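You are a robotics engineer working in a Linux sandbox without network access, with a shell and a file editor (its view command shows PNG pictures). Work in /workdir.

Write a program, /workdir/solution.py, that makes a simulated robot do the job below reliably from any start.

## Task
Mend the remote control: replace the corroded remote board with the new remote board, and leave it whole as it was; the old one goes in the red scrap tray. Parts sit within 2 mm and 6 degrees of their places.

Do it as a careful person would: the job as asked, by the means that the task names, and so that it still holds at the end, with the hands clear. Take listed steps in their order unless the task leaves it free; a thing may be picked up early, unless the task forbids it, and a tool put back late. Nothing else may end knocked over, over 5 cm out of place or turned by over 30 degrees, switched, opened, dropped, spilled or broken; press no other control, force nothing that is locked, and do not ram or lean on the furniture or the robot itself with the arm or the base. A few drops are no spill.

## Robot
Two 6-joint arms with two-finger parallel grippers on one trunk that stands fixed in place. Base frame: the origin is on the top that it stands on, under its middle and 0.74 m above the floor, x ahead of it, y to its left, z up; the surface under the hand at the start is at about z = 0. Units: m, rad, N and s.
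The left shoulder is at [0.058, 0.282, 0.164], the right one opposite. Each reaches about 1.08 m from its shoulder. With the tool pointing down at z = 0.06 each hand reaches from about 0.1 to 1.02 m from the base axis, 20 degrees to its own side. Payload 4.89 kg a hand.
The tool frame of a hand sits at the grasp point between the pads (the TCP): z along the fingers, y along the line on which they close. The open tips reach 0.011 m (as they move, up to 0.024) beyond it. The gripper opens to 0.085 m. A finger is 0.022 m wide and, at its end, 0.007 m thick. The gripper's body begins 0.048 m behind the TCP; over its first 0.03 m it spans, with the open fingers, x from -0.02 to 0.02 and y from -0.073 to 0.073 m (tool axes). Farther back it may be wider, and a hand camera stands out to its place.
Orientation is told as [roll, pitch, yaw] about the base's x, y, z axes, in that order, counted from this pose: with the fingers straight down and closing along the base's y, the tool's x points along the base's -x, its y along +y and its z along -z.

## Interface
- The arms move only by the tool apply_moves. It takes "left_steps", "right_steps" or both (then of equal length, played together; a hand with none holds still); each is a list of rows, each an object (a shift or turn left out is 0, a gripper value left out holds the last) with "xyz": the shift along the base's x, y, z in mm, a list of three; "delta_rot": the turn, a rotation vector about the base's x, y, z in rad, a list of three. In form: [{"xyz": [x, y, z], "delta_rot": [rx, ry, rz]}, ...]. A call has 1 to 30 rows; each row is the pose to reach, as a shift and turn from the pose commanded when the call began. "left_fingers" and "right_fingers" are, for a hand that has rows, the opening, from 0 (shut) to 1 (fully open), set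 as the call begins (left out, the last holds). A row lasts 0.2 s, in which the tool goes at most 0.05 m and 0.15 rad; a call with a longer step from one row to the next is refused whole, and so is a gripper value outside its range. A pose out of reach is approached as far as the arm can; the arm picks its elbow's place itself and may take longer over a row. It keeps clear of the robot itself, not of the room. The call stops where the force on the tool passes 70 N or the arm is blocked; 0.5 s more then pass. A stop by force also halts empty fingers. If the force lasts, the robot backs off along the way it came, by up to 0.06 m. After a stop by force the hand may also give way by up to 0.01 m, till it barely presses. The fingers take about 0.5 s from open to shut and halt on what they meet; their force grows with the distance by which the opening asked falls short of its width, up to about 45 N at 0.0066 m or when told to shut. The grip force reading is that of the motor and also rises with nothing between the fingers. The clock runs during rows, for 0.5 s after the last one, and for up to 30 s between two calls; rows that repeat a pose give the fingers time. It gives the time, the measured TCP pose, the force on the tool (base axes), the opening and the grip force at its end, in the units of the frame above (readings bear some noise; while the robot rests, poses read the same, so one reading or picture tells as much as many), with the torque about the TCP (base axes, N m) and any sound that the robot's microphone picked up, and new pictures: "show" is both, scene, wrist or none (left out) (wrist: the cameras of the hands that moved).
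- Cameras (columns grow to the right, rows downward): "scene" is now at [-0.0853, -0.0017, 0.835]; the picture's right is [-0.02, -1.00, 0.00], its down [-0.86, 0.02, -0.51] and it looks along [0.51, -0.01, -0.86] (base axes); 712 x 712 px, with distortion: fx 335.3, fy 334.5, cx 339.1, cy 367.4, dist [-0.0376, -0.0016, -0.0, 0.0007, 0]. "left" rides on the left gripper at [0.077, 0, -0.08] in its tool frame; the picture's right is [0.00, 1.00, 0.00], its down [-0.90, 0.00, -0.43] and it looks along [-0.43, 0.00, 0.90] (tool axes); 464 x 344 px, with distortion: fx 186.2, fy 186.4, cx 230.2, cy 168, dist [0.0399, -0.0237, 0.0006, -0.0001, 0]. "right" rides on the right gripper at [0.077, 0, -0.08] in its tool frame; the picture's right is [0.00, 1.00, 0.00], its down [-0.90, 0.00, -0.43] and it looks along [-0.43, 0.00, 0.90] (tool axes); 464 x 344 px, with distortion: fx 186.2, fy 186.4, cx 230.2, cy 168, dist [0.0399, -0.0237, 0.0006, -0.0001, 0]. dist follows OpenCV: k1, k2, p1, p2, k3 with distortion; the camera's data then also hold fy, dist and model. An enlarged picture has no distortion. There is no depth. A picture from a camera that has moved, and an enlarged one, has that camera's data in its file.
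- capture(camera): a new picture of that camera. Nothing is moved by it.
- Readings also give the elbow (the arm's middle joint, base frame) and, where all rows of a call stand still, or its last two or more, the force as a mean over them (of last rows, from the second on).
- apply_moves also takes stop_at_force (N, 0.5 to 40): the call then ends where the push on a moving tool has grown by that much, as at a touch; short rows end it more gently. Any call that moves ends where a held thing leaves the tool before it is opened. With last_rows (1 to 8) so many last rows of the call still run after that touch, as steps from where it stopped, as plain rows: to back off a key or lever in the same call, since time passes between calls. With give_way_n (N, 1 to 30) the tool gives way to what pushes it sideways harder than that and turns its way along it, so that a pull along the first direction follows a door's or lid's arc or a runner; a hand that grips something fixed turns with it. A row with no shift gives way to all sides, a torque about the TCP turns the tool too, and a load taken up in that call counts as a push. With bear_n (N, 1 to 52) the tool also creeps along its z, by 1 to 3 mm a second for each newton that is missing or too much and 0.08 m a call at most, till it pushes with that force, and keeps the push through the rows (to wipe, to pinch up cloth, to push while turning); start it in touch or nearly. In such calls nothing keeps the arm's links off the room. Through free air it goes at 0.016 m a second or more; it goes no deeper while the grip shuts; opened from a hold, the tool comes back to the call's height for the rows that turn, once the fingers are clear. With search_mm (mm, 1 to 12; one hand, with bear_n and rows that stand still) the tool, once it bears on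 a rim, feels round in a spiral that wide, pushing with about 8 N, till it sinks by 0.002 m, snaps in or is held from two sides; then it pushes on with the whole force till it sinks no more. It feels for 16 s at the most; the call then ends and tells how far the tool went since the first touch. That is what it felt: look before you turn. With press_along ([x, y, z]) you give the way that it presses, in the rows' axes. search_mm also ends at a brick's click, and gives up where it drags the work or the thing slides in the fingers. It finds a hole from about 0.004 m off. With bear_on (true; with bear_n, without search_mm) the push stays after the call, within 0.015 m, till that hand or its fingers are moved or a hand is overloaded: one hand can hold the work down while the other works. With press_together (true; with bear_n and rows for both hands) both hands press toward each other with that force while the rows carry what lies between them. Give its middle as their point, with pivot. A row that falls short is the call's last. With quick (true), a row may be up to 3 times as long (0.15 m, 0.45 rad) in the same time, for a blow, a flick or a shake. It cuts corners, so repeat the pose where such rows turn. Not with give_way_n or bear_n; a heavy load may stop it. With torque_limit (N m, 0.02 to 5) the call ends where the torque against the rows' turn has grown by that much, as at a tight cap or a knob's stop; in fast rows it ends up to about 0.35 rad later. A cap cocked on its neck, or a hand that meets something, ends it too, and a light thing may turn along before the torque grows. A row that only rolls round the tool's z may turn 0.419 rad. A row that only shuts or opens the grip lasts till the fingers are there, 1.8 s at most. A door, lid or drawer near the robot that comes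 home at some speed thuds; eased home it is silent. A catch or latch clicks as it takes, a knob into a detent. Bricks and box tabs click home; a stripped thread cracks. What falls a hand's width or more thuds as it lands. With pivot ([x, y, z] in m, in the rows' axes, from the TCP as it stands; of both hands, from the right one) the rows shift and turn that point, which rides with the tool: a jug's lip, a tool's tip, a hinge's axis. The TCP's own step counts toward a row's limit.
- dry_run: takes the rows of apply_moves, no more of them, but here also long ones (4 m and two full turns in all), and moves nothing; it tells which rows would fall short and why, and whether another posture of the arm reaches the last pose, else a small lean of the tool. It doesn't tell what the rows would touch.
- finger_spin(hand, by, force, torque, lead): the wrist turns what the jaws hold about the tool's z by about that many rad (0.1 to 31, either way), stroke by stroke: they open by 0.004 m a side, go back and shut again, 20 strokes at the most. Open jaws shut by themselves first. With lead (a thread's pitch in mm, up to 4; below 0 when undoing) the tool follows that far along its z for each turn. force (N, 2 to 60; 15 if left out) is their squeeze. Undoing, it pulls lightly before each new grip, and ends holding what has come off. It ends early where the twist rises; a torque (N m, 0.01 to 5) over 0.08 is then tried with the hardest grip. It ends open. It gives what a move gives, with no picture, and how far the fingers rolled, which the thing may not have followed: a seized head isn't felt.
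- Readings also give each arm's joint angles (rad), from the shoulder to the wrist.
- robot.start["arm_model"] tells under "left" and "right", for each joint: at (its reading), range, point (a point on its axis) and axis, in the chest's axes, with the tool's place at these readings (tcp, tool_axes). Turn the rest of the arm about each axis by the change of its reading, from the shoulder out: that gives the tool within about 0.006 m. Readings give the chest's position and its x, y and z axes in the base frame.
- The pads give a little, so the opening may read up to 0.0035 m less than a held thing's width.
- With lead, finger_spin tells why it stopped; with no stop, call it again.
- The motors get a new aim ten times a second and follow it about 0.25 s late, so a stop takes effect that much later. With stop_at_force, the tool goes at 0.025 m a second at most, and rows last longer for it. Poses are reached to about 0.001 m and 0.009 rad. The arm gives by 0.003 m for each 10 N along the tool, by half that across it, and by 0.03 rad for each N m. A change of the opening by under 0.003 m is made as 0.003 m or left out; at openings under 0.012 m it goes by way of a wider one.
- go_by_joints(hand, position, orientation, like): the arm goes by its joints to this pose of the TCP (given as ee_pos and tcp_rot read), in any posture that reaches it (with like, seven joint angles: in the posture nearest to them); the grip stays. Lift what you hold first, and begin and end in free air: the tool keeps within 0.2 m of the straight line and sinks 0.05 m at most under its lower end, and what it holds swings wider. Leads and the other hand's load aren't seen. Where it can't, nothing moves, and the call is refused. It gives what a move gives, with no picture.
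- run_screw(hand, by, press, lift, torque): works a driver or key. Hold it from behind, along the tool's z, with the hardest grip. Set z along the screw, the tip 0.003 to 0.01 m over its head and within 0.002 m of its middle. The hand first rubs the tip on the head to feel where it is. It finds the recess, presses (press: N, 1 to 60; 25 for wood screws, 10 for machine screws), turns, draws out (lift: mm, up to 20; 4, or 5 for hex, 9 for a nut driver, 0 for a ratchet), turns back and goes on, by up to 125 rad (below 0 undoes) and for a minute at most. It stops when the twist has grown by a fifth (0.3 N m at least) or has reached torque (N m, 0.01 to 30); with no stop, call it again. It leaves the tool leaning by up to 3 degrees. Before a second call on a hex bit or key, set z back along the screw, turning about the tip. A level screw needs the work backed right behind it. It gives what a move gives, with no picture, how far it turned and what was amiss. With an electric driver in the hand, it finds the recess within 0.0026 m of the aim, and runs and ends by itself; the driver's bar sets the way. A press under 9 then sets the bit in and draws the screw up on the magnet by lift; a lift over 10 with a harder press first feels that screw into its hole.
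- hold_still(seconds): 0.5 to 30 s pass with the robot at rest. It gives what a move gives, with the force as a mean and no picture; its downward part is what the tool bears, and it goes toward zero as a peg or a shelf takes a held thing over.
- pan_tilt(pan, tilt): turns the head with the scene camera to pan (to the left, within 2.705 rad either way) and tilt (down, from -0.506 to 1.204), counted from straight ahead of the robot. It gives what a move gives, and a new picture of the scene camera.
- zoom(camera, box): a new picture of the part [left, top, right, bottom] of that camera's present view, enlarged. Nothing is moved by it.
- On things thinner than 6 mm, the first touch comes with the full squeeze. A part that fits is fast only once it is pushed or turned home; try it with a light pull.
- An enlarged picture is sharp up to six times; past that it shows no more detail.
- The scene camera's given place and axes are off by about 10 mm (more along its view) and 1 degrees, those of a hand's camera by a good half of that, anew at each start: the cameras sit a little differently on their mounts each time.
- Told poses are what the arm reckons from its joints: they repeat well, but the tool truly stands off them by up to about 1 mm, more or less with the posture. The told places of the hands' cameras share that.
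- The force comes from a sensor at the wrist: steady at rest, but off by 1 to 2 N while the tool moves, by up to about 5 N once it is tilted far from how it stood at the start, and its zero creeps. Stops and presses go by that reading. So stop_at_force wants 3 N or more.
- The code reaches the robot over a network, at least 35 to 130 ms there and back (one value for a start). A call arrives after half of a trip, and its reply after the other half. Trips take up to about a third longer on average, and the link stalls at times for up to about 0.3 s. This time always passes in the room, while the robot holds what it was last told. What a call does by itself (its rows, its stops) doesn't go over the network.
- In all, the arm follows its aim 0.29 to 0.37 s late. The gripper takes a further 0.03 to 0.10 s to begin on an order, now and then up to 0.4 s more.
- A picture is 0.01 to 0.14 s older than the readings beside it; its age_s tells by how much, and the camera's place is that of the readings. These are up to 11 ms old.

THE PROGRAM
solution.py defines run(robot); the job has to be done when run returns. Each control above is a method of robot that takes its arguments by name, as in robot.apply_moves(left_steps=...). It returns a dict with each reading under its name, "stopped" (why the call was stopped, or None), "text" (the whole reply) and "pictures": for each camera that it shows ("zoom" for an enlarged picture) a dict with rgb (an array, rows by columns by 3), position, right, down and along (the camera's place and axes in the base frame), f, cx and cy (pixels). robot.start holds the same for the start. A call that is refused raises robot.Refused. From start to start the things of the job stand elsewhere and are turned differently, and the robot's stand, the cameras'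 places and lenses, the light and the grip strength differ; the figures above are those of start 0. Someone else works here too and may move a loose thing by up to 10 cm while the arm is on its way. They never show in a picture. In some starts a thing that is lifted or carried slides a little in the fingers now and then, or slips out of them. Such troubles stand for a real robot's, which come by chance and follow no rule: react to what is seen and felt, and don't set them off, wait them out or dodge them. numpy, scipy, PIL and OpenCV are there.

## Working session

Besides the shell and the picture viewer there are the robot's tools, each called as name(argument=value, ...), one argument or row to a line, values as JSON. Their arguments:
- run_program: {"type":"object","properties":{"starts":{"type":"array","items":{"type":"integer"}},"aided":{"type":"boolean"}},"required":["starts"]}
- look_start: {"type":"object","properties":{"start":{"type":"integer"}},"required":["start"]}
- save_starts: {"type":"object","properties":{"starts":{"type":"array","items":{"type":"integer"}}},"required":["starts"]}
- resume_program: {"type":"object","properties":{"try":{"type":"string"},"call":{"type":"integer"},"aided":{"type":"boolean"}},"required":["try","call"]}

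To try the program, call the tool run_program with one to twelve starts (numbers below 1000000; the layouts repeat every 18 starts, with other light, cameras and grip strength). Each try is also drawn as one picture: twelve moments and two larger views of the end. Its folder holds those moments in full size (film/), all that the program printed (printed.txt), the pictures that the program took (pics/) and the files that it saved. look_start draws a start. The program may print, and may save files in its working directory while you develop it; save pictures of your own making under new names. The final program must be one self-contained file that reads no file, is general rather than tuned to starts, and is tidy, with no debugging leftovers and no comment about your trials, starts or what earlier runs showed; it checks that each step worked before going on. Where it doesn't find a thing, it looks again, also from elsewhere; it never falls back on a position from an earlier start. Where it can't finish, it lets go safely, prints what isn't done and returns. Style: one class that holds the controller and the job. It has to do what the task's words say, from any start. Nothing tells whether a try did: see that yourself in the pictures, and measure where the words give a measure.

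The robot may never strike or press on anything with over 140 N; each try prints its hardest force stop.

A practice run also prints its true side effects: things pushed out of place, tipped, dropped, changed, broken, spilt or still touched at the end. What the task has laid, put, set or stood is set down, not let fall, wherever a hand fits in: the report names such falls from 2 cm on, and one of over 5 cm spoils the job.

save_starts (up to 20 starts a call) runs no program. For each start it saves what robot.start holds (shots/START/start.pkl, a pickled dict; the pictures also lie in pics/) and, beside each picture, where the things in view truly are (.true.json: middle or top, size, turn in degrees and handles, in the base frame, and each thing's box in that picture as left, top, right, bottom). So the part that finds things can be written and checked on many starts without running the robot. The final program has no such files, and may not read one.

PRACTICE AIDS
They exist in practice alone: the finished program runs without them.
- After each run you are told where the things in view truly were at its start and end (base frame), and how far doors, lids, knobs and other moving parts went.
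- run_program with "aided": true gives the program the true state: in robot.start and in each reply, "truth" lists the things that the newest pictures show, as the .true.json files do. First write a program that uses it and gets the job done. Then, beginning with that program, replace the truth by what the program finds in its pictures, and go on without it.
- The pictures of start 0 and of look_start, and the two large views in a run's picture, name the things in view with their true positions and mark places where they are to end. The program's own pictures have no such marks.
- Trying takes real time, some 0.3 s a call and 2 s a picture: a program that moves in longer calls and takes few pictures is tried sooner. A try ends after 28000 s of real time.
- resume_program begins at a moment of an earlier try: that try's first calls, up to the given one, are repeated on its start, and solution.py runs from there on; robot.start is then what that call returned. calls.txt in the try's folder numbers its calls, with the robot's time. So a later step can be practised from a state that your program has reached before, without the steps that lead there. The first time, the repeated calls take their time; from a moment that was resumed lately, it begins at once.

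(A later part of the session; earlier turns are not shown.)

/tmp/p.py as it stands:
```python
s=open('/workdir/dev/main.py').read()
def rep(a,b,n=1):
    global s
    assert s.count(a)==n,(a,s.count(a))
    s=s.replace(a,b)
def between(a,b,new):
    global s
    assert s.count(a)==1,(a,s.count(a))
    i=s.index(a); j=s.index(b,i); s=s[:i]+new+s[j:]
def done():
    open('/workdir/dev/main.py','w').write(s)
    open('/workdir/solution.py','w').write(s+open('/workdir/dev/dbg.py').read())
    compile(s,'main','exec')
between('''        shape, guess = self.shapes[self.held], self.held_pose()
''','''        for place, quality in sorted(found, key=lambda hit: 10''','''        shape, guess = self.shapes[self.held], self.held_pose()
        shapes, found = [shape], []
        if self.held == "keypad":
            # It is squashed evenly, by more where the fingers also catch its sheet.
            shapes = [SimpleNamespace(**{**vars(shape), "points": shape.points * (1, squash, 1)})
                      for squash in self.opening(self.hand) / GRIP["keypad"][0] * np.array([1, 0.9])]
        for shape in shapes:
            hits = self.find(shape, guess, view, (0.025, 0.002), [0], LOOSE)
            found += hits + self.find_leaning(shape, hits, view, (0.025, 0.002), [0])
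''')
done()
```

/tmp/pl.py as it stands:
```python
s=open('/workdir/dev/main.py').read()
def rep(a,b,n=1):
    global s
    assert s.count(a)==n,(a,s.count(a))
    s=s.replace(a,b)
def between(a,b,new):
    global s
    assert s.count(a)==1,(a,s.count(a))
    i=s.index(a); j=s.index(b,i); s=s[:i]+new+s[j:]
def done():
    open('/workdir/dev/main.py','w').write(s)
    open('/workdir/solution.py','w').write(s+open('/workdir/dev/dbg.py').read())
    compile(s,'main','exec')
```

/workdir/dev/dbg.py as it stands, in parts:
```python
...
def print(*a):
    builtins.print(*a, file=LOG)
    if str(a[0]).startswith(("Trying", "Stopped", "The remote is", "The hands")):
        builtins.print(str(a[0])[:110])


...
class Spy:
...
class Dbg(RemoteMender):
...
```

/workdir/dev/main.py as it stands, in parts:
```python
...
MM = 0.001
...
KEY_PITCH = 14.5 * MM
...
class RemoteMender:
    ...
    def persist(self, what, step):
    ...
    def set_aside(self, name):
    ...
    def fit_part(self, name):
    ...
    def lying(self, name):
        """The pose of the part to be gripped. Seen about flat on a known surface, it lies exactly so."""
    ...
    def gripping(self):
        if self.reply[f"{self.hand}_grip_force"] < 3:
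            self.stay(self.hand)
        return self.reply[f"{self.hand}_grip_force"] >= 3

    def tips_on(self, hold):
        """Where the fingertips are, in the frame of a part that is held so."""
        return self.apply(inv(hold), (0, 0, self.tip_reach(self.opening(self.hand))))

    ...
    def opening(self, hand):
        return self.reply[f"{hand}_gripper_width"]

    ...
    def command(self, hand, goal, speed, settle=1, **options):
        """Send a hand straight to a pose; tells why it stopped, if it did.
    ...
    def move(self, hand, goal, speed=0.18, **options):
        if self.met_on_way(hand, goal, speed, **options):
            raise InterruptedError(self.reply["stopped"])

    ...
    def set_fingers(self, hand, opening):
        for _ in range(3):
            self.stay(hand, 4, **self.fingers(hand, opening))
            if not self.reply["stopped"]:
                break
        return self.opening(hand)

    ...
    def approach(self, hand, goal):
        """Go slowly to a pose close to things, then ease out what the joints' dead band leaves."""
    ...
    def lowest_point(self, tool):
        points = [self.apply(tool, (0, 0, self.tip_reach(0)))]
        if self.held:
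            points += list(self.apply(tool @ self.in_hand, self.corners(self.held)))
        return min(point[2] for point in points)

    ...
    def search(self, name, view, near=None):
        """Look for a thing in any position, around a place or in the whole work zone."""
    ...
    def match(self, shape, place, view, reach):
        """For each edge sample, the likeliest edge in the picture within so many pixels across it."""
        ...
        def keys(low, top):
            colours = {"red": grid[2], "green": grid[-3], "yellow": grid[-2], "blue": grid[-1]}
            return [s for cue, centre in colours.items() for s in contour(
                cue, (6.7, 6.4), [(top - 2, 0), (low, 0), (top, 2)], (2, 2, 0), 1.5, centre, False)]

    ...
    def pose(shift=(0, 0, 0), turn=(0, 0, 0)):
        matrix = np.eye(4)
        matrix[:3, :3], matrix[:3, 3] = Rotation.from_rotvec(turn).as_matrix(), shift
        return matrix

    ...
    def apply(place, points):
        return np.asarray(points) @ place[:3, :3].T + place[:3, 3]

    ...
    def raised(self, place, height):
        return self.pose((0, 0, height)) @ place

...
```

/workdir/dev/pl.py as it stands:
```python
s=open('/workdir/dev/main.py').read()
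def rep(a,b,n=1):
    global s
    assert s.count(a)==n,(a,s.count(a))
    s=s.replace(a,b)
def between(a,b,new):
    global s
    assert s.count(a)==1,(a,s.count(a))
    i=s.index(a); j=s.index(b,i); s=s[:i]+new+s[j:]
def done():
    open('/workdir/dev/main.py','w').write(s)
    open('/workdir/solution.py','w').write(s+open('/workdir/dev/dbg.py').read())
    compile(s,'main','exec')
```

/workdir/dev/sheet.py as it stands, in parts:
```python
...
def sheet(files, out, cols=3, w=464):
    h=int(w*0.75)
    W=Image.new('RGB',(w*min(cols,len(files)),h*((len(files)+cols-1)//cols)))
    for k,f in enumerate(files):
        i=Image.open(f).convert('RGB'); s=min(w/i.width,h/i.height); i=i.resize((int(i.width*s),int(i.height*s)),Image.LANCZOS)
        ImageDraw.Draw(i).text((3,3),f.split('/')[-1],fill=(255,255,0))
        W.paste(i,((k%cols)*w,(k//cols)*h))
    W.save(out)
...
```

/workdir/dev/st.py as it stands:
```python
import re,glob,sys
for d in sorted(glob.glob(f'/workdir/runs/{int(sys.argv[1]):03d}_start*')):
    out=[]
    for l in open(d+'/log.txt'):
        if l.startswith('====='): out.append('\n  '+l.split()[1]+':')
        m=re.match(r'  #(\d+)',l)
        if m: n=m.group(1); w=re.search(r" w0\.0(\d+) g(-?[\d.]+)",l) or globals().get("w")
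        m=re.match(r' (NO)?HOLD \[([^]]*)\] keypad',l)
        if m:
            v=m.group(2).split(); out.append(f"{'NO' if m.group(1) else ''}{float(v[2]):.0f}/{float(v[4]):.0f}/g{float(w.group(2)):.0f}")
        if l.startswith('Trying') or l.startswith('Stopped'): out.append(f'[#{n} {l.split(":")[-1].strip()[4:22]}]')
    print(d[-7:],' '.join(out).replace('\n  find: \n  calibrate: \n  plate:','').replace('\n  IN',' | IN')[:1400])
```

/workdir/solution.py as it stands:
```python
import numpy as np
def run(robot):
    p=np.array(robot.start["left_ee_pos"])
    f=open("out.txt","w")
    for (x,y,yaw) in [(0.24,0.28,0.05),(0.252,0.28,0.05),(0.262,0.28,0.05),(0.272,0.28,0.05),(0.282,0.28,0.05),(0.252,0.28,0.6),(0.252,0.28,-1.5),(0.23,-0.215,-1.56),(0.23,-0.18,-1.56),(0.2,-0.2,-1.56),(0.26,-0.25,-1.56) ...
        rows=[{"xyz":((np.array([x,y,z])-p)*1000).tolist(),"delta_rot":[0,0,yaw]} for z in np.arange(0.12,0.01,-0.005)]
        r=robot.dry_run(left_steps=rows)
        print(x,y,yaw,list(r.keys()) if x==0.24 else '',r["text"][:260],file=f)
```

```bash
cd /workdir && cat dev/pl.py - > /tmp/p.py <<'EOF'
between('# How a part is gripped','KEY_PITCH =','''# How a part is gripped: the width between the faces that are held, the height of the fingertips over
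# its underside, the opening asked for, and the place along it. The soft keypad is held by its outer
# keys. The old board is held off its middle, which keeps the arm clear of the trunk at the tray.
GRIP = {name: SimpleNamespace(width=width * MM, tips=tips * MM, squeeze=squeeze * MM, along=along * MM)
        for name, (width, tips, squeeze, along) in {
            "face plate": (50, 3.5, 40, 0), "keypad": (31.4, 2.5, 13.5, 7.25),
            "old board": (38, -4, 34, 18), "new board": (38, -4, 34, 0)}.items()}
''')
import re
s=s.replace('GRIP["face plate"][0]','GRIP["face plate"].width').replace('GRIP["face plate"][1]','GRIP["face plate"].tips').replace('GRIP[self.held][0]','GRIP[self.held].width').replace('GRIP[self.held][1]','GRIP[self.held].tips').replace('GRIP["keypad"][0]','GRIP["keypad"].width')
rep('''        width, depth, squeeze = GRIP[part]
''','''        width = GRIP[part].width
''')
rep('if depth < 0 and tips > -2 * MM:','if GRIP[part].tips < 0 and tips > -2 * MM:')
rep('self.set_fingers(self.hand, squeeze) >','self.set_fingers(self.hand, GRIP[part].squeeze) >')
rep('''        width, depth, _ = GRIP[name]
        points = self.apply(self.lying(name), [
            (along + x * MM, side * (width / 2 + y * MM), 0)''','''        points = self.apply(self.lying(name), [
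            (along + x * MM, side * (GRIP[name].width / 2 + y * MM), 0)''')
rep('return max(depth, (self','return max(GRIP[name].tips, (self')
rep('''        steps = np.array([0, -1, 1, -2, 2, -3, 3])
        points = (steps[:6] + 0.5) * KEY_PITCH if name == "keypad" else steps * 12 * MM
''','''        points = GRIP.get(name, GRIP["face plate"]).along + np.array([0, -1, 1, -2, 2, -3]) * KEY_PITCH
''')
between('''            if np.abs(error).max() < 0.45 * MM:''','    def lowest_point(','''            if np.abs(error).max() < 0.45 * MM:
                return
            self.aims[hand] = self.pose(0.5 * error * min(1, 3 * MM / norm(error))) @ self.aims[hand]
            self.move(hand, goal)
        if norm(error) > 3 * MM:
            raise InterruptedError("the hand cannot reach there")

''')
done()
EOF
python3 /tmp/p.py; grep -n "GRIP\[[^]]*\]\[" dev/main.py
cat > dev/stress.py <<'EOF'

def run(robot):
    m = Dbg(Spy(robot))
    try:
        m.persist("find", m.survey)
        m.persist("calibrate", m.calibrate)
        m.persist("map", m.map_surroundings)
        m.persist("plate", lambda: m.set_aside("face plate"))
        for k in range(6):
            m.persist(f"OUT", lambda: m.set_aside("keypad"))
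            m.persist(f"IN", lambda: m.fit_part("keypad"))
    except RuntimeError as e:
        print("Stopped", e)
EOF
cat dev/main.py dev/dbg.py dev/stress.py > solution.py
```

```text
(no output)
```

run_program(
  starts=[20,24,26,29,31,37,43,12],
  aided=true,
)

```text
start 20: the program ran to its end; ended at 796 s after 458 calls; force stops 1, the hardest at 70 N; side effects: none; picture: runs/045_start20/film.png
truly, at the start (base frame, m): remote body middle [0.237, 0.111, 0.02], turned -45.0 degrees; new remote board middle [0.338, -0.135, 0.016], turned -87.0 degrees; rubber keypad middle [0.223, 0.126, 0.032], turned -45.0 degrees; face plate middle [0.223, 0.126, 0.026], turned -45.0 degrees; red scrap tray top [0.252, 0.281, 0.011], turned 93.0 degrees; remote control leaflet middle [0.516, 0.052, 0.133], turned -88.0 degrees; blue t-shirt middle [0.404, 0.701, 0.046], its own corners (two of the hem, then the upper outer ends) [[0.361, 0.603, 0.002], [0.38, 0.635, 0.001], [0.444, 0.605, 0.03], [0.429, 0.605, 0.004]], the middle of its top edge [0.425, 0.76, 0.079], 13% lying open; job board middle [0.253, 0.071, 0.008], turned -87.0 degrees; scrap tray middle [0.252, 0.281, 0.016], turned -87.0 degrees
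truly, at the end (base frame, m): remote body middle [0.235, 0.111, 0.02], turned -44.0 degrees; new remote board middle [0.338, -0.135, 0.016], turned -87.0 degrees; rubber keypad middle [0.221, 0.124, 0.032], turned -44.0 degrees; face plate middle [0.263, -0.14, 0.013], turned -87.0 degrees; corroded remote board middle [0.221, 0.125, 0.026], turned -44.0 degrees; red scrap tray top [0.252, 0.281, 0.011], turned 93.0 degrees; job board middle [0.253, 0.071, 0.008], turned -87.0 degrees; scrap tray middle [0.252, 0.281, 0.016], turned -87.0 degrees; remote control leaflet middle [0.516, 0.052, 0.133], turned -88.0 degrees

start 24: the program ran to its end; ended at 858 s after 517 calls; force stops 0; side effects: none; picture: runs/045_start24/film.png
truly, at the start (base frame, m): remote body middle [0.332, -0.004, 0.02], turned -103.0 degrees; new remote board middle [0.406, -0.196, 0.016], turned -90.0 degrees; rubber keypad middle [0.337, 0.016, 0.032], turned -103.0 degrees; face plate middle [0.337, 0.016, 0.026], turned -103.0 degrees; red scrap tray top [0.342, 0.224, 0.011], turned 90.0 degrees; remote control leaflet middle [0.598, 0.077, 0.133], turned -85.0 degrees; scrap tray middle [0.342, 0.224, 0.016], turned -90.0 degrees; blue t-shirt middle [0.504, 0.651, 0.046], its own corners (two of the hem, then the upper outer ends) [[0.461, 0.553, 0.002], [0.48, 0.585, 0.001], [0.544, 0.555, 0.03], [0.529, 0.555, 0.004]], the middle of its top edge [0.525, 0.71, 0.079], 13% lying open; job board middle [0.332, 0.014, 0.008], turned -90.0 degrees
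truly, at the end (base frame, m): remote body middle [0.333, -0.003, 0.02], turned -103.0 degrees; new remote board middle [0.406, -0.196, 0.016], turned -90.0 degrees; rubber keypad middle [0.337, 0.016, 0.032], turned -103.0 degrees; face plate middle [0.331, -0.197, 0.013], turned -90.0 degrees; corroded remote board middle [0.337, 0.016, 0.026], turned -103.0 degrees; red scrap tray top [0.342, 0.224, 0.011], turned 90.0 degrees; job board middle [0.332, 0.014, 0.008], turned -90.0 degrees; scrap tray middle [0.342, 0.224, 0.016], turned -90.0 degrees; remote control leaflet middle [0.598, 0.077, 0.133], turned -85.0 degrees
Trying again to IN: the keypad slipped out of the fingers.
Trying again to IN: the keypad slipped out of the fingers.

start 26: the program ran to its end; ended at 743 s after 465 calls; force stops 0; side effects: none; picture: runs/045_start26/film.png
truly, at the start (base frame, m): remote body middle [0.259, -0.012, 0.02], turned -90.0 degrees; new remote board middle [0.396, -0.209, 0.016], turned -94.0 degrees; rubber keypad middle [0.259, 0.008, 0.032], turned -90.0 degrees; face plate middle [0.259, 0.008, 0.026], turned -90.0 degrees; red scrap tray top [0.36, 0.214, 0.011], turned 86.0 degrees; remote control leaflet middle [0.625, -0.076, 0.133], turned -90.0 degrees; scrap tray middle [0.36, 0.214, 0.016], turned -94.0 degrees; job board middle [0.336, 0.006, 0.008], turned -94.0 degrees
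truly, at the end (base frame, m): remote body middle [0.258, -0.012, 0.02], turned -90.0 degrees; new remote board middle [0.396, -0.209, 0.016], turned -94.0 degrees; rubber keypad middle [0.258, 0.008, 0.032], turned -90.0 degrees; face plate middle [0.247, -0.2, 0.013], turned -94.0 degrees; red scrap tray top [0.36, 0.214, 0.011], turned 86.0 degrees; job board middle [0.336, 0.006, 0.008], turned -94.0 degrees; scrap tray middle [0.36, 0.214, 0.016], turned -94.0 degrees; remote control leaflet middle [0.625, -0.076, 0.133], turned -90.0 degrees

start 29: the program ran to its end; ended at 552 s after 339 calls; force stops 0; side effects: none; picture: runs/045_start29/film.png
truly, at the start (base frame, m): remote body middle [0.296, -0.051, 0.02], turned -83.0 degrees; new remote board middle [0.422, -0.211, 0.016], turned -90.0 degrees; rubber keypad middle [0.294, -0.031, 0.032], turned -83.0 degrees; face plate middle [0.294, -0.031, 0.026], turned -83.0 degrees; red scrap tray top [0.356, 0.208, 0.011], turned 90.0 degrees; remote control leaflet middle [0.61, -0.07, 0.133], turned -88.0 degrees; scrap tray middle [0.356, 0.208, 0.016], turned -90.0 degrees; job board middle [0.347, -0.002, 0.008], turned -90.0 degrees
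truly, at the end (base frame, m): remote body middle [0.297, -0.05, 0.02], turned -82.0 degrees; new remote board middle [0.422, -0.211, 0.016], turned -90.0 degrees; rubber keypad middle [0.272, -0.149, 0.03], turned -63.0 degrees; face plate middle [0.347, -0.226, 0.013], turned -90.0 degrees; corroded remote board middle [0.295, -0.03, 0.026], turned -82.0 degrees; red scrap tray top [0.356, 0.208, 0.011], turned 90.0 degrees; job board middle [0.347, -0.002, 0.008], turned -90.0 degrees; remote control leaflet middle [0.61, -0.07, 0.133], turned -88.0 degrees; scrap tray middle [0.356, 0.208, 0.016], turned -90.0 degrees
Trying again to OUT: the keypad slipped out of the fingers.
Trying again to OUT: the keypad is no longer where it was.
Trying again to IN: the keypad slipped out of the fingers.
Stopped

start 31: the program ran to its end; ended at 362 s after 220 calls; force stops 0; side effects: none; picture: runs/045_start31/film.png
truly, at the start (base frame, m): remote body middle [0.264, 0.095, 0.02], turned -46.0 degrees; new remote board middle [0.317, -0.149, 0.016], turned -92.0 degrees; rubber keypad middle [0.25, 0.109, 0.032], turned -46.0 degrees; face plate middle [0.25, 0.109, 0.026], turned -46.0 degrees; red scrap tray top [0.265, 0.273, 0.011], turned 88.0 degrees; remote control leaflet middle [0.506, 0.125, 0.133], turned -91.0 degrees; scrap tray middle [0.265, 0.273, 0.016], turned -92.0 degrees; blue t-shirt middle [0.404, 0.701, 0.046], its own corners (two of the hem, then the upper outer ends) [[0.361, 0.603, 0.002], [0.38, 0.635, 0.001], [0.444, 0.605, 0.03], [0.429, 0.605, 0.004]], the middle of its top edge [0.425, 0.76, 0.079], 13% lying open
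truly, at the end (base frame, m): remote body middle [0.262, 0.094, 0.02], turned -46.0 degrees; new remote board middle [0.317, -0.149, 0.016], turned -92.0 degrees; rubber keypad middle [0.213, -0.117, 0.018], turned -90.0 degrees; face plate middle [0.243, -0.147, 0.013], turned -92.0 degrees; corroded remote board middle [0.248, 0.109, 0.026], turned -46.0 degrees; red scrap tray top [0.265, 0.273, 0.011], turned 88.0 degrees; remote control leaflet middle [0.506, 0.125, 0.133], turned -91.0 degrees; blue t-shirt middle [0.404, 0.701, 0.046], its own corners (two of the hem, then the upper outer ends) [[0.361, 0.603, 0.002], [0.38, 0.635, 0.001], [0.444, 0.605, 0.03], [0.429, 0.605, 0.004]], the middle of its top edge [0.425, 0.76, 0.079], 13% lying open; scrap tray middle [0.265, 0.273, 0.016], turned -92.0 degrees
Trying again to IN: the keypad slipped out of the fingers.
Stopped

start 37: the program ran to its end; ended at 970 s after 568 calls; force stops 0; side effects: none; picture: runs/045_start37/film.png
truly, at the start (base frame, m): remote body middle [0.338, 0.059, 0.02], turned -130.0 degrees; new remote board middle [0.386, -0.205, 0.016], turned -98.0 degrees; rubber keypad middle [0.351, 0.074, 0.032], turned -130.0 degrees; face plate middle [0.351, 0.074, 0.026], turned -130.0 degrees; red scrap tray top [0.381, 0.22, 0.011], turned 82.0 degrees; remote control leaflet middle [0.625, 0.015, 0.133], turned -90.0 degrees; scrap tray middle [0.381, 0.22, 0.016], turned -98.0 degrees; job board middle [0.341, 0.014, 0.008], turned -98.0 degrees
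truly, at the end (base frame, m): remote body middle [0.339, 0.058, 0.02], turned -131.0 degrees; new remote board middle [0.385, -0.205, 0.016], turned -98.0 degrees; rubber keypad middle [0.351, 0.073, 0.032], turned -131.0 degrees; face plate middle [0.312, -0.195, 0.013], turned -98.0 degrees; corroded remote board middle [0.352, 0.073, 0.026], turned -131.0 degrees; red scrap tray top [0.381, 0.22, 0.011], turned 82.0 degrees; job board middle [0.341, 0.014, 0.008], turned -98.0 degrees; scrap tray middle [0.381, 0.22, 0.016], turned -98.0 degrees; remote control leaflet middle [0.625, 0.015, 0.133], turned -90.0 degrees
Trying again to OUT: the keypad slipped out of the fingers.
Trying again to OUT: stopped in row 3 (left hand): the force on the tool changed by as much as was asked; the 
Trying again to OUT: stopped in row 3 (left hand): the force on the tool changed by as much as was asked; the 
Trying again to OUT: stopped in row 3 (left hand): the force on the tool changed by as much as was asked; the 
Trying again to OUT: the keypad had to be drawn clear first.
Trying again to OUT: stopped in row 3 (left hand): the force on the tool changed by as much as was asked; the 
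Trying again to OUT: stopped in row 3 (left hand): the force on the tool changed by as much as was asked; the 
Trying again to OUT: the hand met something on its way.
Trying again to OUT: the keypad had to be drawn clear first.

start 43: the program ran to its end; ended at 813 s after 500 calls; force stops 0; side effects: none; picture: runs/045_start43/film.png
truly, at the start (base frame, m): remote body middle [0.284, 0.037, 0.02], turned -124.0 degrees; new remote board middle [0.364, -0.142, 0.016], turned -92.0 degrees; rubber keypad middle [0.295, 0.054, 0.032], turned -124.0 degrees; face plate middle [0.295, 0.054, 0.026], turned -124.0 degrees; red scrap tray top [0.31, 0.28, 0.011], turned 88.0 degrees; remote control leaflet middle [0.544, -0.043, 0.133], turned -92.0 degrees; scrap tray middle [0.31, 0.28, 0.016], turned -92.0 degrees; job board middle [0.295, 0.07, 0.008], turned -92.0 degrees
truly, at the end (base frame, m): remote body middle [0.284, 0.037, 0.02], turned -124.0 degrees; new remote board middle [0.364, -0.142, 0.016], turned -92.0 degrees; rubber keypad middle [0.295, 0.054, 0.032], turned -124.0 degrees; face plate middle [0.29, -0.141, 0.013], turned -91.0 degrees; corroded remote board middle [0.295, 0.054, 0.026], turned -124.0 degrees; red scrap tray top [0.31, 0.28, 0.011], turned 88.0 degrees; job board middle [0.295, 0.07, 0.008], turned -92.0 degrees; scrap tray middle [0.31, 0.28, 0.016], turned -92.0 degrees; remote control leaflet middle [0.544, -0.043, 0.133], turned -92.0 degrees
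Trying again to IN: the keypad slipped out of the fingers.

start 12: the program ran to its end; ended at 973 s after 619 calls; force stops 0; side effects: none; picture: runs/045_start12/film.png
truly, at the start (base frame, m): remote body middle [0.335, -0.053, 0.02], turned -66.0 degrees; new remote board middle [0.442, -0.197, 0.016], turned -85.0 degrees; rubber keypad middle [0.326, -0.035, 0.032], turned -66.0 degrees; face plate middle [0.326, -0.035, 0.026], turned -66.0 degrees; red scrap tray top [0.344, 0.216, 0.011], turned 95.0 degrees; remote control leaflet middle [0.62, 0.07, 0.133], turned -91.0 degrees; scrap tray middle [0.344, 0.216, 0.016], turned -85.0 degrees; job board middle [0.35, 0.006, 0.008], turned -85.0 degrees
truly, at the end (base frame, m): remote body middle [0.334, -0.053, 0.02], turned -66.0 degrees; new remote board middle [0.442, -0.197, 0.016], turned -85.0 degrees; rubber keypad middle [0.326, -0.035, 0.032], turned -66.0 degrees; face plate middle [0.294, -0.21, 0.013], turned -85.0 degrees; corroded remote board middle [0.325, -0.035, 0.026], turned -66.0 degrees; red scrap tray top [0.344, 0.216, 0.011], turned 95.0 degrees; job board middle [0.35, 0.006, 0.008], turned -85.0 degrees; scrap tray middle [0.344, 0.216, 0.016], turned -85.0 degrees; remote control leaflet middle [0.62, 0.07, 0.133], turned -91.0 degrees
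Trying again to OUT: the fingers did not close on the keypad.
Trying again to IN: the keypad slipped out of the fingers.
Trying again to IN: stopped in row 3 (left hand): the force on the tool changed by as much as was asked; the c
Trying again to IN: stopped in row 3 (left hand): the force on the tool changed by as much as was asked; the c
Trying again to IN: stopped in row 3 (left hand): the force on the tool changed by as much as was asked; the c
Trying again to IN: the keypad had to be drawn clear first.
Trying again to IN: the keypad needed a better grip.
Trying again to IN: the keypad slipped out of the fingers.
```

```bash
cd /workdir; python3 dev/st.py 45 | sed -e 's/ *map: *$//' 
```

```text
start12 
  find: 
  calibrate: 

  plate: 
  OUT: [#98 fingers did not cl] 27/22/g16 28/13/g17  | IN: 28/-13/g18 28/-9/g18 27/-9/g18 
  OUT: 28/-11/g17 28/-8/g18  | IN: 27/-10/g18 28/-12/g17 28/-11/g18 
  OUT: 25/37/g16 27/22/g16  | IN: 27/-12/g16 27/-13/g17 27/-11/g16 
  OUT: 29/-9/g17 30/-13/g16  | IN: 27/-9/g18 28/-8/g18 27/-8/g18 
  OUT: 26/16/g16 29/-7/g16  | IN: 28/-10/g18 [#398 keypad slipped out] [#414 force on the tool ] [#430 force on the tool ] [#444 force on the tool ] [#458 keypad had to be d] 26/-4/g16 26/-5/g16 27/-7/g16 27/-8/g16 [#491 keypad needed a be] 28/-6/g18 28/-9/g17 28/-8/g17 
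  OUT: 26/23/g17 27/15/g17  | IN: 28/-11/g18 [#573 keypad slipped out] 28/-9/g16 29/-16/g16 28/-13/g16
start20 
  find: 
  calibrate: 

  plate: 
  OUT: 27/-11/g23 NO27/-11/g22 28/-19/g23  | IN: 26/-16/g23 26/-14/g22 26/-16/g22 
  OUT: 28/-8/g24 28/-25/g24 29/-23/g24  | IN: 26/-3/g24 26/4/g24 27/-13/g23 
  OUT: 28/-10/g21 NO28/-10/g20 28/-15/g21  | IN: 27/-11/g20 28/-13/g20 27/-11/g21 
  OUT: 26/25/g21 26/28/g20 29/-14/g20  | IN: 25/-1/g23 25/-2/g22 26/-13/g24 
  OUT: 28/-9/g21 NO28/-9/g21 28/-19/g21  | IN: 28/-15/g23 28/-10/g22 28/-11/g23 
  OUT: 28/-16/g23 NO28/-16/g23 28/-13/g23  | IN: 27/-7/g23 28/-8/g22 28/-7/g22
start24 
  find: 
  calibrate: 

  plate: 
  OUT: 27/-18/g31 30/-17/g30 29/-10/g31  | IN: 28/-26/g17 28/-17/g17 28/-15/g17 
  OUT: 29/-12/g20 NO29/-12/g20 30/-25/g20  | IN: 28/-23/g19 28/-13/g20 28/-19/g19 
  OUT: 25/31/g18 27/24/g18 30/-4/g18  | IN: 28/-27/g18 28/-20/g18 28/-20/g18 
  OUT: 25/25/g20 27/13/g19 27/17/g19  | IN: 28/-9/g19 31/3/g19 [#326 keypad slipped out] 27/-30/g27 27/-31/g27 27/-30/g27 
  OUT: 29/-17/g20 NO29/-17/g20 29/-23/g20  | IN: 25/8/g19 NO25/8/g5 [#415 keypad slipped out] 29/-12/g21 29/-13/g20 29/-13/g20 
  OUT: 27/-14/g28 NO27/-14/g29 27/-20/g29  | IN: 28/-16/g20 28/-7/g18 28/-9/g18
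start26 
  find: 
  calibrate: 

  plate: 
  OUT: 29/-20/g16 29/-18/g16 29/-25/g16  | IN: 27/10/g14 29/-19/g14 29/-18/g14 
  OUT: 28/-12/g14 28/-14/g14 29/-16/g14  | IN: 25/31/g15 28/-6/g14 28/-7/g14 
  OUT: 26/20/g14 26/23/g14 25/53/g14  | IN: 28/-2/g13 28/-14/g14 29/-19/g14 
  OUT: 29/-12/g15 29/-11/g15 30/-18/g15  | IN: 26/9/g15 28/-13/g14 28/-17/g15 
  OUT: 27/-16/g13 28/-9/g13 28/-15/g14  | IN: 28/-19/g13 29/-21/g15 28/-21/g15 
  OUT: 29/-15/g14 28/-16/g14 27/5/g14  | IN: 26/24/g14 29/-14/g15 29/-20/g14
start29 
  find: 
  calibrate: 

  plate: 
  OUT: 28/-16/g21 [#109 keypad slipped out] [#118 keypad is no longe] 27/-1/g22 NO27/-1/g22 28/-0/g22  | IN: 26/-10/g21 27/-22/g22 27/-22/g22 
  OUT: 28/-5/g21 27/-7/g21 28/-14/g22  | IN: 27/-14/g22 28/-21/g22 27/-23/g22 
  OUT: 28/-16/g22 26/-19/g22 28/-27/g22  | IN: 28/-25/g23 [#316 keypad slipped out] [#339 ped cannot find th]
start31 
  find: 
  calibrate: 

  plate: 
  OUT: 27/-13/g18 28/-28/g19 28/-23/g19  | IN: 28/-22/g18 28/-18/g18 27/-18/g18 
  OUT: 24/18/g20 28/-14/g20 28/-19/g19  | IN: 27/-9/g18 [#198 keypad slipped out] [#220 ped cannot find th]
start37 
  find: 
  calibrate: 

  plate: 
  OUT: 29/-23/g23 NO29/-23/g22 [#96 keypad slipped out] [#108 force on the tool ] [#118 force on the tool ] [#128 force on the tool ] [#139 keypad had to be d] [#150 force on the tool ] [#160 force on the tool ] [#170 hand met something] [#181 keypad had to be d] 26/-1/g24 NO26/-1/g24 25/16/g24  | IN: 27/-22/g22 26/-16/g22 27/-19/g22 
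  OUT: 29/-23/g24 NO29/-23/g23 29/-33/g23  | IN: 28/-31/g22 28/-24/g23 28/-26/g22 
  OUT: 28/-11/g22 NO28/-11/g22 28/-24/g21  | IN: 27/-22/g23 27/-18/g22 27/-19/g22 
  OUT: 29/-10/g21 NO29/-10/g21 29/-17/g22  | IN: 25/-3/g21 26/-12/g22 27/-19/g21 
  OUT: 29/-26/g24 NO29/-26/g24 30/-41/g24  | IN: 27/-22/g22 27/-19/g22 27/-19/g22 
  OUT: 28/-15/g22 NO28/-15/g22 28/-27/g22  | IN: 27/-25/g22 24/22/g23 26/-18/g23
start43 
  find: 
  calibrate: 

  plate: 
  OUT: 24/34/g22 30/-6/g21 31/-20/g21  | IN: 25/22/g23 27/-2/g23 27/-7/g22 
  OUT: 29/-14/g24 29/-21/g24 30/-26/g23  | IN: 26/19/g23 28/-1/g23 28/-8/g23 
  OUT: 24/38/g22 25/41/g22 29/-5/g22  | IN: 26/11/g23 [#266 keypad slipped out] 26/-7/g23 26/-5/g23 27/-9/g23 
  OUT: 24/37/g23 25/42/g23 24/50/g23  | IN: 28/-13/g22 28/-11/g22 28/-12/g23 
  OUT: 29/-12/g22 29/-23/g23 29/-21/g22  | IN: 26/16/g23 28/-7/g23 28/-12/g23 
  OUT: 29/-11/g23 29/-20/g23 29/-20/g23  | IN: 28/-10/g22 28/-7/g22 28/-10/g22
```

```bash
cd /workdir && cat > dev/drops.py <<'EOF'
import re,glob,sys,numpy as np
tot={}
for r in sys.argv[1:]:
  for d in sorted(glob.glob(f'/workdir/runs/{int(r):03d}_start*')):
    prev=None; held=None; t0=None; ph=''
    for l in open(d+'/log.txt'):
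        if l.startswith('====='): ph=l[6:-1][:14]
        m=re.match(r' (?:NO)?HOLD \[([^]]*)\] ([a-z ]+) at',l)
        if m: held=m.group(2); hz=m.group(1).split()
        m=re.match(r'  #(\d+) (\d+)s l n(\d+) \[([^]]*)\] \[([^]]*)\] F\[[^]]*\] w(\S+) g(\S+)',l)
        if not m: continue
        cur=dict(n=int(m[1]),t=int(m[2]),rows=int(m[3]),p=np.array(eval(m[4])),r=np.array(eval(m[5])),w=float(m[6]),g=float(m[7]))
        if cur['g']>5 and t0 is None: t0=cur['t']
        if 'left the tool' in l and cur['w']<prev['w']-0.003:
            row=re.search(r'row (\d+)',l)[1]
            print(d[-11:],ph,'#',cur['n'],held,'after',cur['t']-(t0 or 0),'s row',row,'/',cur['rows'],'d',np.round((cur['p']-prev['p'])*1000).astype(int),'dyaw',round(cur['r'][2]-prev['r'][2],2),'w',prev['w'],'g',prev['g'],'z',hz[2],hz[3],hz[4])
        if cur['g']<2 and t0 is not None:
            k=tot.setdefault(held,[0,0]); k[0]+=1; k[1]+=cur['t']-t0; t0=None
        prev=cur
print(tot)
EOF
python3 dev/drops.py 33 38 42 43 45; grep -n "70 N\|passes\|F\[[^]]*[0-9][0-9]\.[0-9]" runs/045_start20/log.txt | cut -c1-260 | head
```

```text
033_start12 fit the keypad # 201 keypad after 7 s row 7 / 7 d [-54 -65   2] dyaw 0.33 w 0.0196 g 10.3 z 29.2 3.5 -17.
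033_start18 fit the keypad # 192 keypad after 10 s row 3 / 3 d [ 1 24 -2] dyaw 0.01 w 0.0195 g 10.6 z 29.3 7.8 -12.6
033_start20 fit the keypad # 185 keypad after 7 s row 14 / 14 d [ 54 254   5] dyaw 0.74 w 0.0192 g 12.8 z 28.3 -6.6 -12.1
033_start20 fit the keypad # 201 keypad after 345 s row 3 / 4 d [0 0 0] dyaw 0.0 w 0.0388 g 0.1 z 28.3 -6.6 -12.1
038_start24 take the keypa # 84 keypad after 7 s row 12 / 30 d [-20 -87   1] dyaw 0.08 w 0.0201 g 11.3 z 29.4 0.8 3.
038_start24 snap the face  # 249 face plate after 2 s row 3 / 3 d [0 1 1] dyaw 0.0 w 0.0397 g 10.1 z 24.7 -8.5 -4.8
038_start27 fit the keypad # 175 keypad after 8 s row 15 / 15 d [-47 258   1] dyaw -0.46 w 0.02 g 9.8 z 26.4 -74.7 -13.7
042_start12 IN17 # 124 keypad after 9 s row 3 / 3 d [-9 20 -4] dyaw -0.01 w 0.02 g 9.3 z 28. 18.7 -5.7
042_start20 OUT0 # 146 keypad after 6 s row 5 / 15 d [  5 -93   0] dyaw -0.25 w 0.0167 g 33.8 z 28. -4.1 -9.2
042_start27 plate # 61 face plate after 42 s row 8 / 8 d [  0   0 -18] dyaw 0.0 w 0.05 g 31.6 z 27.6 -2.2 -3.
042_start27 OUT17 # 228 keypad after 364 s row 2 / 4 d [0 0 0] dyaw 0.0 w 0.0245 g 0.1 z 27.5 -31.1 -29.2
042_start29 IN0 # 262 keypad after 2 s row 1 / 1 d [0 0 0] dyaw 0.0 w 0.0163 g 41.7 z 28.1 -3.8 -25.7
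042_start31 IN0 # 120 keypad after 1 s row 5 / 5 d [ 0  0 27] dyaw 0.0 w 0.0167 g 37.4 z 28.3 -1.8 -2.4
042_start31 IN17 # 299 keypad after 2 s row 6 / 6 d [-1 -1 37] dyaw 0.0 w 0.0195 g 11.7 z 28.6 0.2 0.8
042_start31 OUT17 # 494 keypad after 6 s row 9 / 30 d [-18 -22   0] dyaw -0.21 w 0.0195 g 9.6 z 29.5 -2.4 -3.
043_start37 take the keypa # 90 keypad after 7 s row 14 / 16 d [ -53 -253    2] dyaw 0.52 w 0.0168 g 34.8 z 28.6 -10.1 -14.9
043_start43 fit the keypad # 189 keypad after 11 s row 3 / 3 d [13 20 -1] dyaw -0.0 w 0.017 g 30.0 z 27.6 -0.4 -14.1
045_start12 OUT # 94 face plate after 160 s row 1 / 4 d [0 0 1] dyaw 0.0 w 0.0256 g 2.3 z 27.7 -4.4 0.3
045_start12 IN # 397 keypad after 7 s row 5 / 7 d [-46 -52   0] dyaw 0.27 w 0.0183 g 18.0 z 28.1 68.2 -10.2
045_start12 IN # 572 keypad after 8 s row 6 / 7 d [-55 -64   3] dyaw 0.33 w 0.0181 g 17.7 z 28.2 0.7 -10.6
045_start24 IN # 325 keypad after 13 s row 4 / 4 d [ 5 23 -1] dyaw 0.0 w 0.018 g 19.0 z 31. 0.8 2.7
045_start29 OUT # 108 keypad after 7 s row 9 / 11 d [  28 -158    1] dyaw -0.1 w 0.0175 g 21.8 z 27.7 -2.2 -15.5
045_start29 IN # 315 keypad after 6 s row 7 / 10 d [ 18 115   1] dyaw 0.08 w 0.0175 g 23.2 z 27.8 1.5 -25.1
045_start31 IN # 197 keypad after 6 s row 4 / 14 d [26 59  0] dyaw 0.2 w 0.018 g 17.7 z 27.3 -3.8 -9.
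045_start37 OUT # 95 keypad after 12 s row 4 / 4 d [-53  16  -3] dyaw 0.0 w 0.0176 g 22.4 z 28.9 4.2 -22.8
045_start43 IN # 265 keypad after 7 s row 10 / 11 d [ 57 156   3] dyaw -0.5 w 0.0177 g 22.9 z 26.3 4.7 10.9
{'face plate': [106, 2778], 'keypad': [262, 5698], 'old board': [30, 707], 'new board': [30, 652]}
```

```bash
cd /workdir && ls runs/033_start12 | grep -v look | head -20; for r in 018 020 022 024 026 028 029 030 031 032 033 034 035 036 037 038 039 040 041; do d=$(ls -d runs/${r}_* | head -1); f=$(ls $d/*.py 2>/dev/null | head -1); [ -n "$f" ] && echo $r $(grep -o '"keypad": (3[0-9.]*, [-0-9.]*, [0-9.]*)' $f | head -1); done; ls dev; grep -n "stopped in row" runs/045_start20/log.txt | grep -v "changed by as much" | cut -c1-300
```

```text
calls.txt
film
film.png
log.txt
pics
printed.txt
solution.py
018
020
022
024
026
028
029
030
031 "keypad": (31.4, 4, 17)
032 "keypad": (31.4, 4, 17)
033 "keypad": (31.4, 4, 17)
034 "keypad": (31.4, 4, 17)
035 "keypad": (31.4, 4, 17)
036 "keypad": (31.4, 4, 17)
037 "keypad": (31.4, 4, 17)
038 "keypad": (31.4, 2.5, 17)
039 "keypad": (31.4, 2.5, 17)
040 "keypad": (31.4, 2.5, 17)
041 "keypad": (31.4, 2.5, 17)
base.py
dbg.py
drops.py
e1.py
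e2.py
e3.py
e4.py
e5.py
e6.py
e7.py
ev.py
f.sh
g1.py
g2.py
g3.py
g4.py
g5.py
g6.py
g7.py
geo.pkl
geo.py
geo2.pkl
geo2.py
geo3.py
io_.py
lg.sh
main.py
main_v1.py
mk.py
pl.py
rect.py
rel.py
replay.py
sheet.py
slides.py
st.py
stress.py
t1.py
t2.py
t3.py
t4.py
t5.py
t_scene.py
vis.py
42:  #32 63s l n30 [0.2218, 0.1256, 0.0543] [-0.002, 0.001, -0.783] F[0.0, -0.1, 1.1] w0.038 g0.0 {'stop_at_force': 4} ['stopped in row 19 (left hand): the force on the tool changed by as muc']
100:  #75 144s l n13 [0.2632, -0.1383, 0.0316] [-0.007, -0.003, -1.525] F[0.1, 0.6, 1.0] w0.05 g33.2 {'stop_at_force': 4} ['stopped in row 12 (left hand): the force on the tool changed by as muc']
140:  #107 199s l n13 [0.189, -0.1503, 0.0432] [-0.009, 0.014, -1.521] F[0.2, -0.4, 1.5] w0.0177 g22.3 {'stop_at_force': 4} ['stopped in row 12 (left hand): the force on the tool changed by as muc']
221:  #170 307s l n13 [0.1903, -0.1499, 0.0444] [-0.068, 0.021, -1.524] F[0.4, -0.5, 1.5] w0.0177 g24.5 {'stop_at_force': 4} ['stopped in row 10 (left hand): the force on the tool changed by as muc']
247:  #191 340s l n4 [0.1878, -0.15, 0.0418] [0.0, 0.002, -1.524] F[0.5, -0.2, 0.3] w0.0177 g23.9 {'left_fingers': 0.158} ['stopped in row 1 (left hand): the force on the tool passed its limit a']
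298:  #229 409s l n13 [0.1891, -0.1497, 0.0431] [-0.005, 0.01, -1.524] F[0.1, -0.4, 1.3] w0.0181 g20.6 {'stop_at_force': 4} ['stopped in row 11 (left hand): the force on the tool changed by as muc']
385:  #298 523s l n13 [0.19, -0.1495, 0.044] [-0.023, 0.011, -1.521] F[0.5, -0.4, 1.2] w0.0181 g20.3 {'stop_at_force': 4} ['stopped in row 11 (left hand): the force on the tool changed by as muc']
462:  #357 625s l n13 [0.1893, -0.1494, 0.0441] [0.0, 0.017, -1.522] F[0.6, -0.3, 1.0] w0.0177 g20.7 {'stop_at_force': 4} ['stopped in row 10 (left hand): the force on the tool changed by as muc']
544:  #421 734s l n13 [0.1886, -0.1494, 0.0434] [-0.003, 0.011, -1.52] F[0.0, -0.7, 1.2] w0.0177 g22.7 {'stop_at_force': 4} ['stopped in row 10 (left hand): the force on the tool changed by as muc']
```

```bash
cd /workdir && cp dev/main.py dev/main_v2.py && cat dev/pl.py - > /tmp/p.py <<'EOF'
rep('"keypad": (31.4, 2.5, 13.5, 7.25)','"keypad": (38, -3, 19, 7.25)')
rep('''KEY_PITCH = 14.5 * MM
''','''KEY_PITCH = 14.5 * MM
KEYS_WIDTH = 31.4 * MM
''')
rep('''        if GRIP[part].tips < 0 and tips > -2 * MM:
''','''        if part == "keypad" and seated:
            grip = self.raised(grip, 0.7 * MM - tips)
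            self.approach(self.hand, grip)
        elif GRIP[part].tips < 0 and tips > -2 * MM:
''')
rep('''        if part == "keypad" and seated:
            # Squashed hard, its holes would clamp the pins, so it is eased off them first.
            self.set_fingers(self.hand, 24.5 * MM)
            self.command(self.hand, self.raised(grip, 7 * MM), 0.02)
''','''        if part == "keypad" and self.set_fingers(self.hand, 28 * MM) < 34 * MM:
            # Squashed hard, its holes would clamp the pins, so it is eased off them first.
            self.command(self.hand, self.raised(grip, 7 * MM), 0.02)
''')
rep('''        if self.set_fingers(self.hand, GRIP[part].squeeze) > width + 2.5 * MM or not self.gripping():
''','''        widest = 30 * MM if part == "keypad" else width + 2.5 * MM
        if self.set_fingers(self.hand, GRIP[part].squeeze) > widest or not self.gripping():
''')
rep('''            # It is squashed evenly, by more where the fingers also catch its sheet.
''','''            # It is squashed evenly, and the fingers have either its sheet or its outer keys.
''')
rep('''self.opening(self.hand) / GRIP["keypad"].width * np.array([1, 0.9])]''','''self.opening(self.hand) / np.array([GRIP["keypad"].width, KEYS_WIDTH])]''')
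rep('''        for gap in (8.5 * MM, 4.5 * MM):
''','''        if name == "keypad":
            # The fingertips under the squashed sheet come down on the board first.
            seat = self.raised(seat, max(0, -self.tips_on(self.in_hand)[2]))
        for gap in (8.5 * MM, 4.5 * MM):
''')
done()
EOF
python3 /tmp/p.py; sed -i 's/range(6)/range(4)/' dev/stress.py; cat dev/main.py dev/dbg.py dev/stress.py > solution.py
```

```text
(no output)
```

run_program(
  starts=[29,31],
  aided=true,
)

```text
start 29: the program ran to its end; ended at 578 s after 363 calls; force stops 0; side effects: none; picture: runs/046_start29/film.png
truly, at the start (base frame, m): remote body middle [0.296, -0.051, 0.02], turned -83.0 degrees; new remote board middle [0.422, -0.211, 0.016], turned -90.0 degrees; rubber keypad middle [0.294, -0.031, 0.032], turned -83.0 degrees; face plate middle [0.294, -0.031, 0.026], turned -83.0 degrees; red scrap tray top [0.356, 0.208, 0.011], turned 90.0 degrees; remote control leaflet middle [0.61, -0.07, 0.133], turned -88.0 degrees; scrap tray middle [0.356, 0.208, 0.016], turned -90.0 degrees; job board middle [0.347, -0.002, 0.008], turned -90.0 degrees
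truly, at the end (base frame, m): remote body middle [0.295, -0.05, 0.02], turned -83.0 degrees; new remote board middle [0.422, -0.211, 0.016], turned -90.0 degrees; rubber keypad middle [0.293, -0.031, 0.032], turned -83.0 degrees; face plate middle [0.348, -0.226, 0.013], turned -90.0 degrees; corroded remote board middle [0.293, -0.031, 0.026], turned -82.0 degrees; red scrap tray top [0.356, 0.208, 0.011], turned 90.0 degrees; job board middle [0.347, -0.002, 0.008], turned -90.0 degrees; scrap tray middle [0.356, 0.208, 0.016], turned -90.0 degrees; remote control leaflet middle [0.61, -0.07, 0.133], turned -88.0 degrees
Trying again to OUT: the keypad slipped out of the fingers.

start 31: the program ran to its end; ended at 597 s after 370 calls; force stops 0; side effects: none; picture: runs/046_start31/film.png
truly, at the start (base frame, m): remote body middle [0.264, 0.095, 0.02], turned -46.0 degrees; new remote board middle [0.317, -0.149, 0.016], turned -92.0 degrees; rubber keypad middle [0.25, 0.109, 0.032], turned -46.0 degrees; face plate middle [0.25, 0.109, 0.026], turned -46.0 degrees; red scrap tray top [0.265, 0.273, 0.011], turned 88.0 degrees; remote control leaflet middle [0.506, 0.125, 0.133], turned -91.0 degrees; scrap tray middle [0.265, 0.273, 0.016], turned -92.0 degrees; blue t-shirt middle [0.404, 0.701, 0.046], its own corners (two of the hem, then the upper outer ends) [[0.361, 0.603, 0.002], [0.38, 0.635, 0.001], [0.444, 0.605, 0.03], [0.429, 0.605, 0.004]], the middle of its top edge [0.425, 0.76, 0.079], 13% lying open
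truly, at the end (base frame, m): remote body middle [0.262, 0.095, 0.02], turned -46.0 degrees; new remote board middle [0.317, -0.149, 0.016], turned -92.0 degrees; rubber keypad middle [0.248, 0.109, 0.032], turned -46.0 degrees; face plate middle [0.243, -0.147, 0.013], turned -92.0 degrees; corroded remote board middle [0.249, 0.109, 0.026], turned -46.0 degrees; red scrap tray top [0.265, 0.273, 0.011], turned 88.0 degrees; job board middle [0.249, 0.063, 0.008], turned -92.0 degrees; scrap tray middle [0.265, 0.273, 0.016], turned -92.0 degrees; remote control leaflet middle [0.506, 0.125, 0.133], turned -91.0 degrees
Trying again to OUT: the fingers did not close on the keypad.
```

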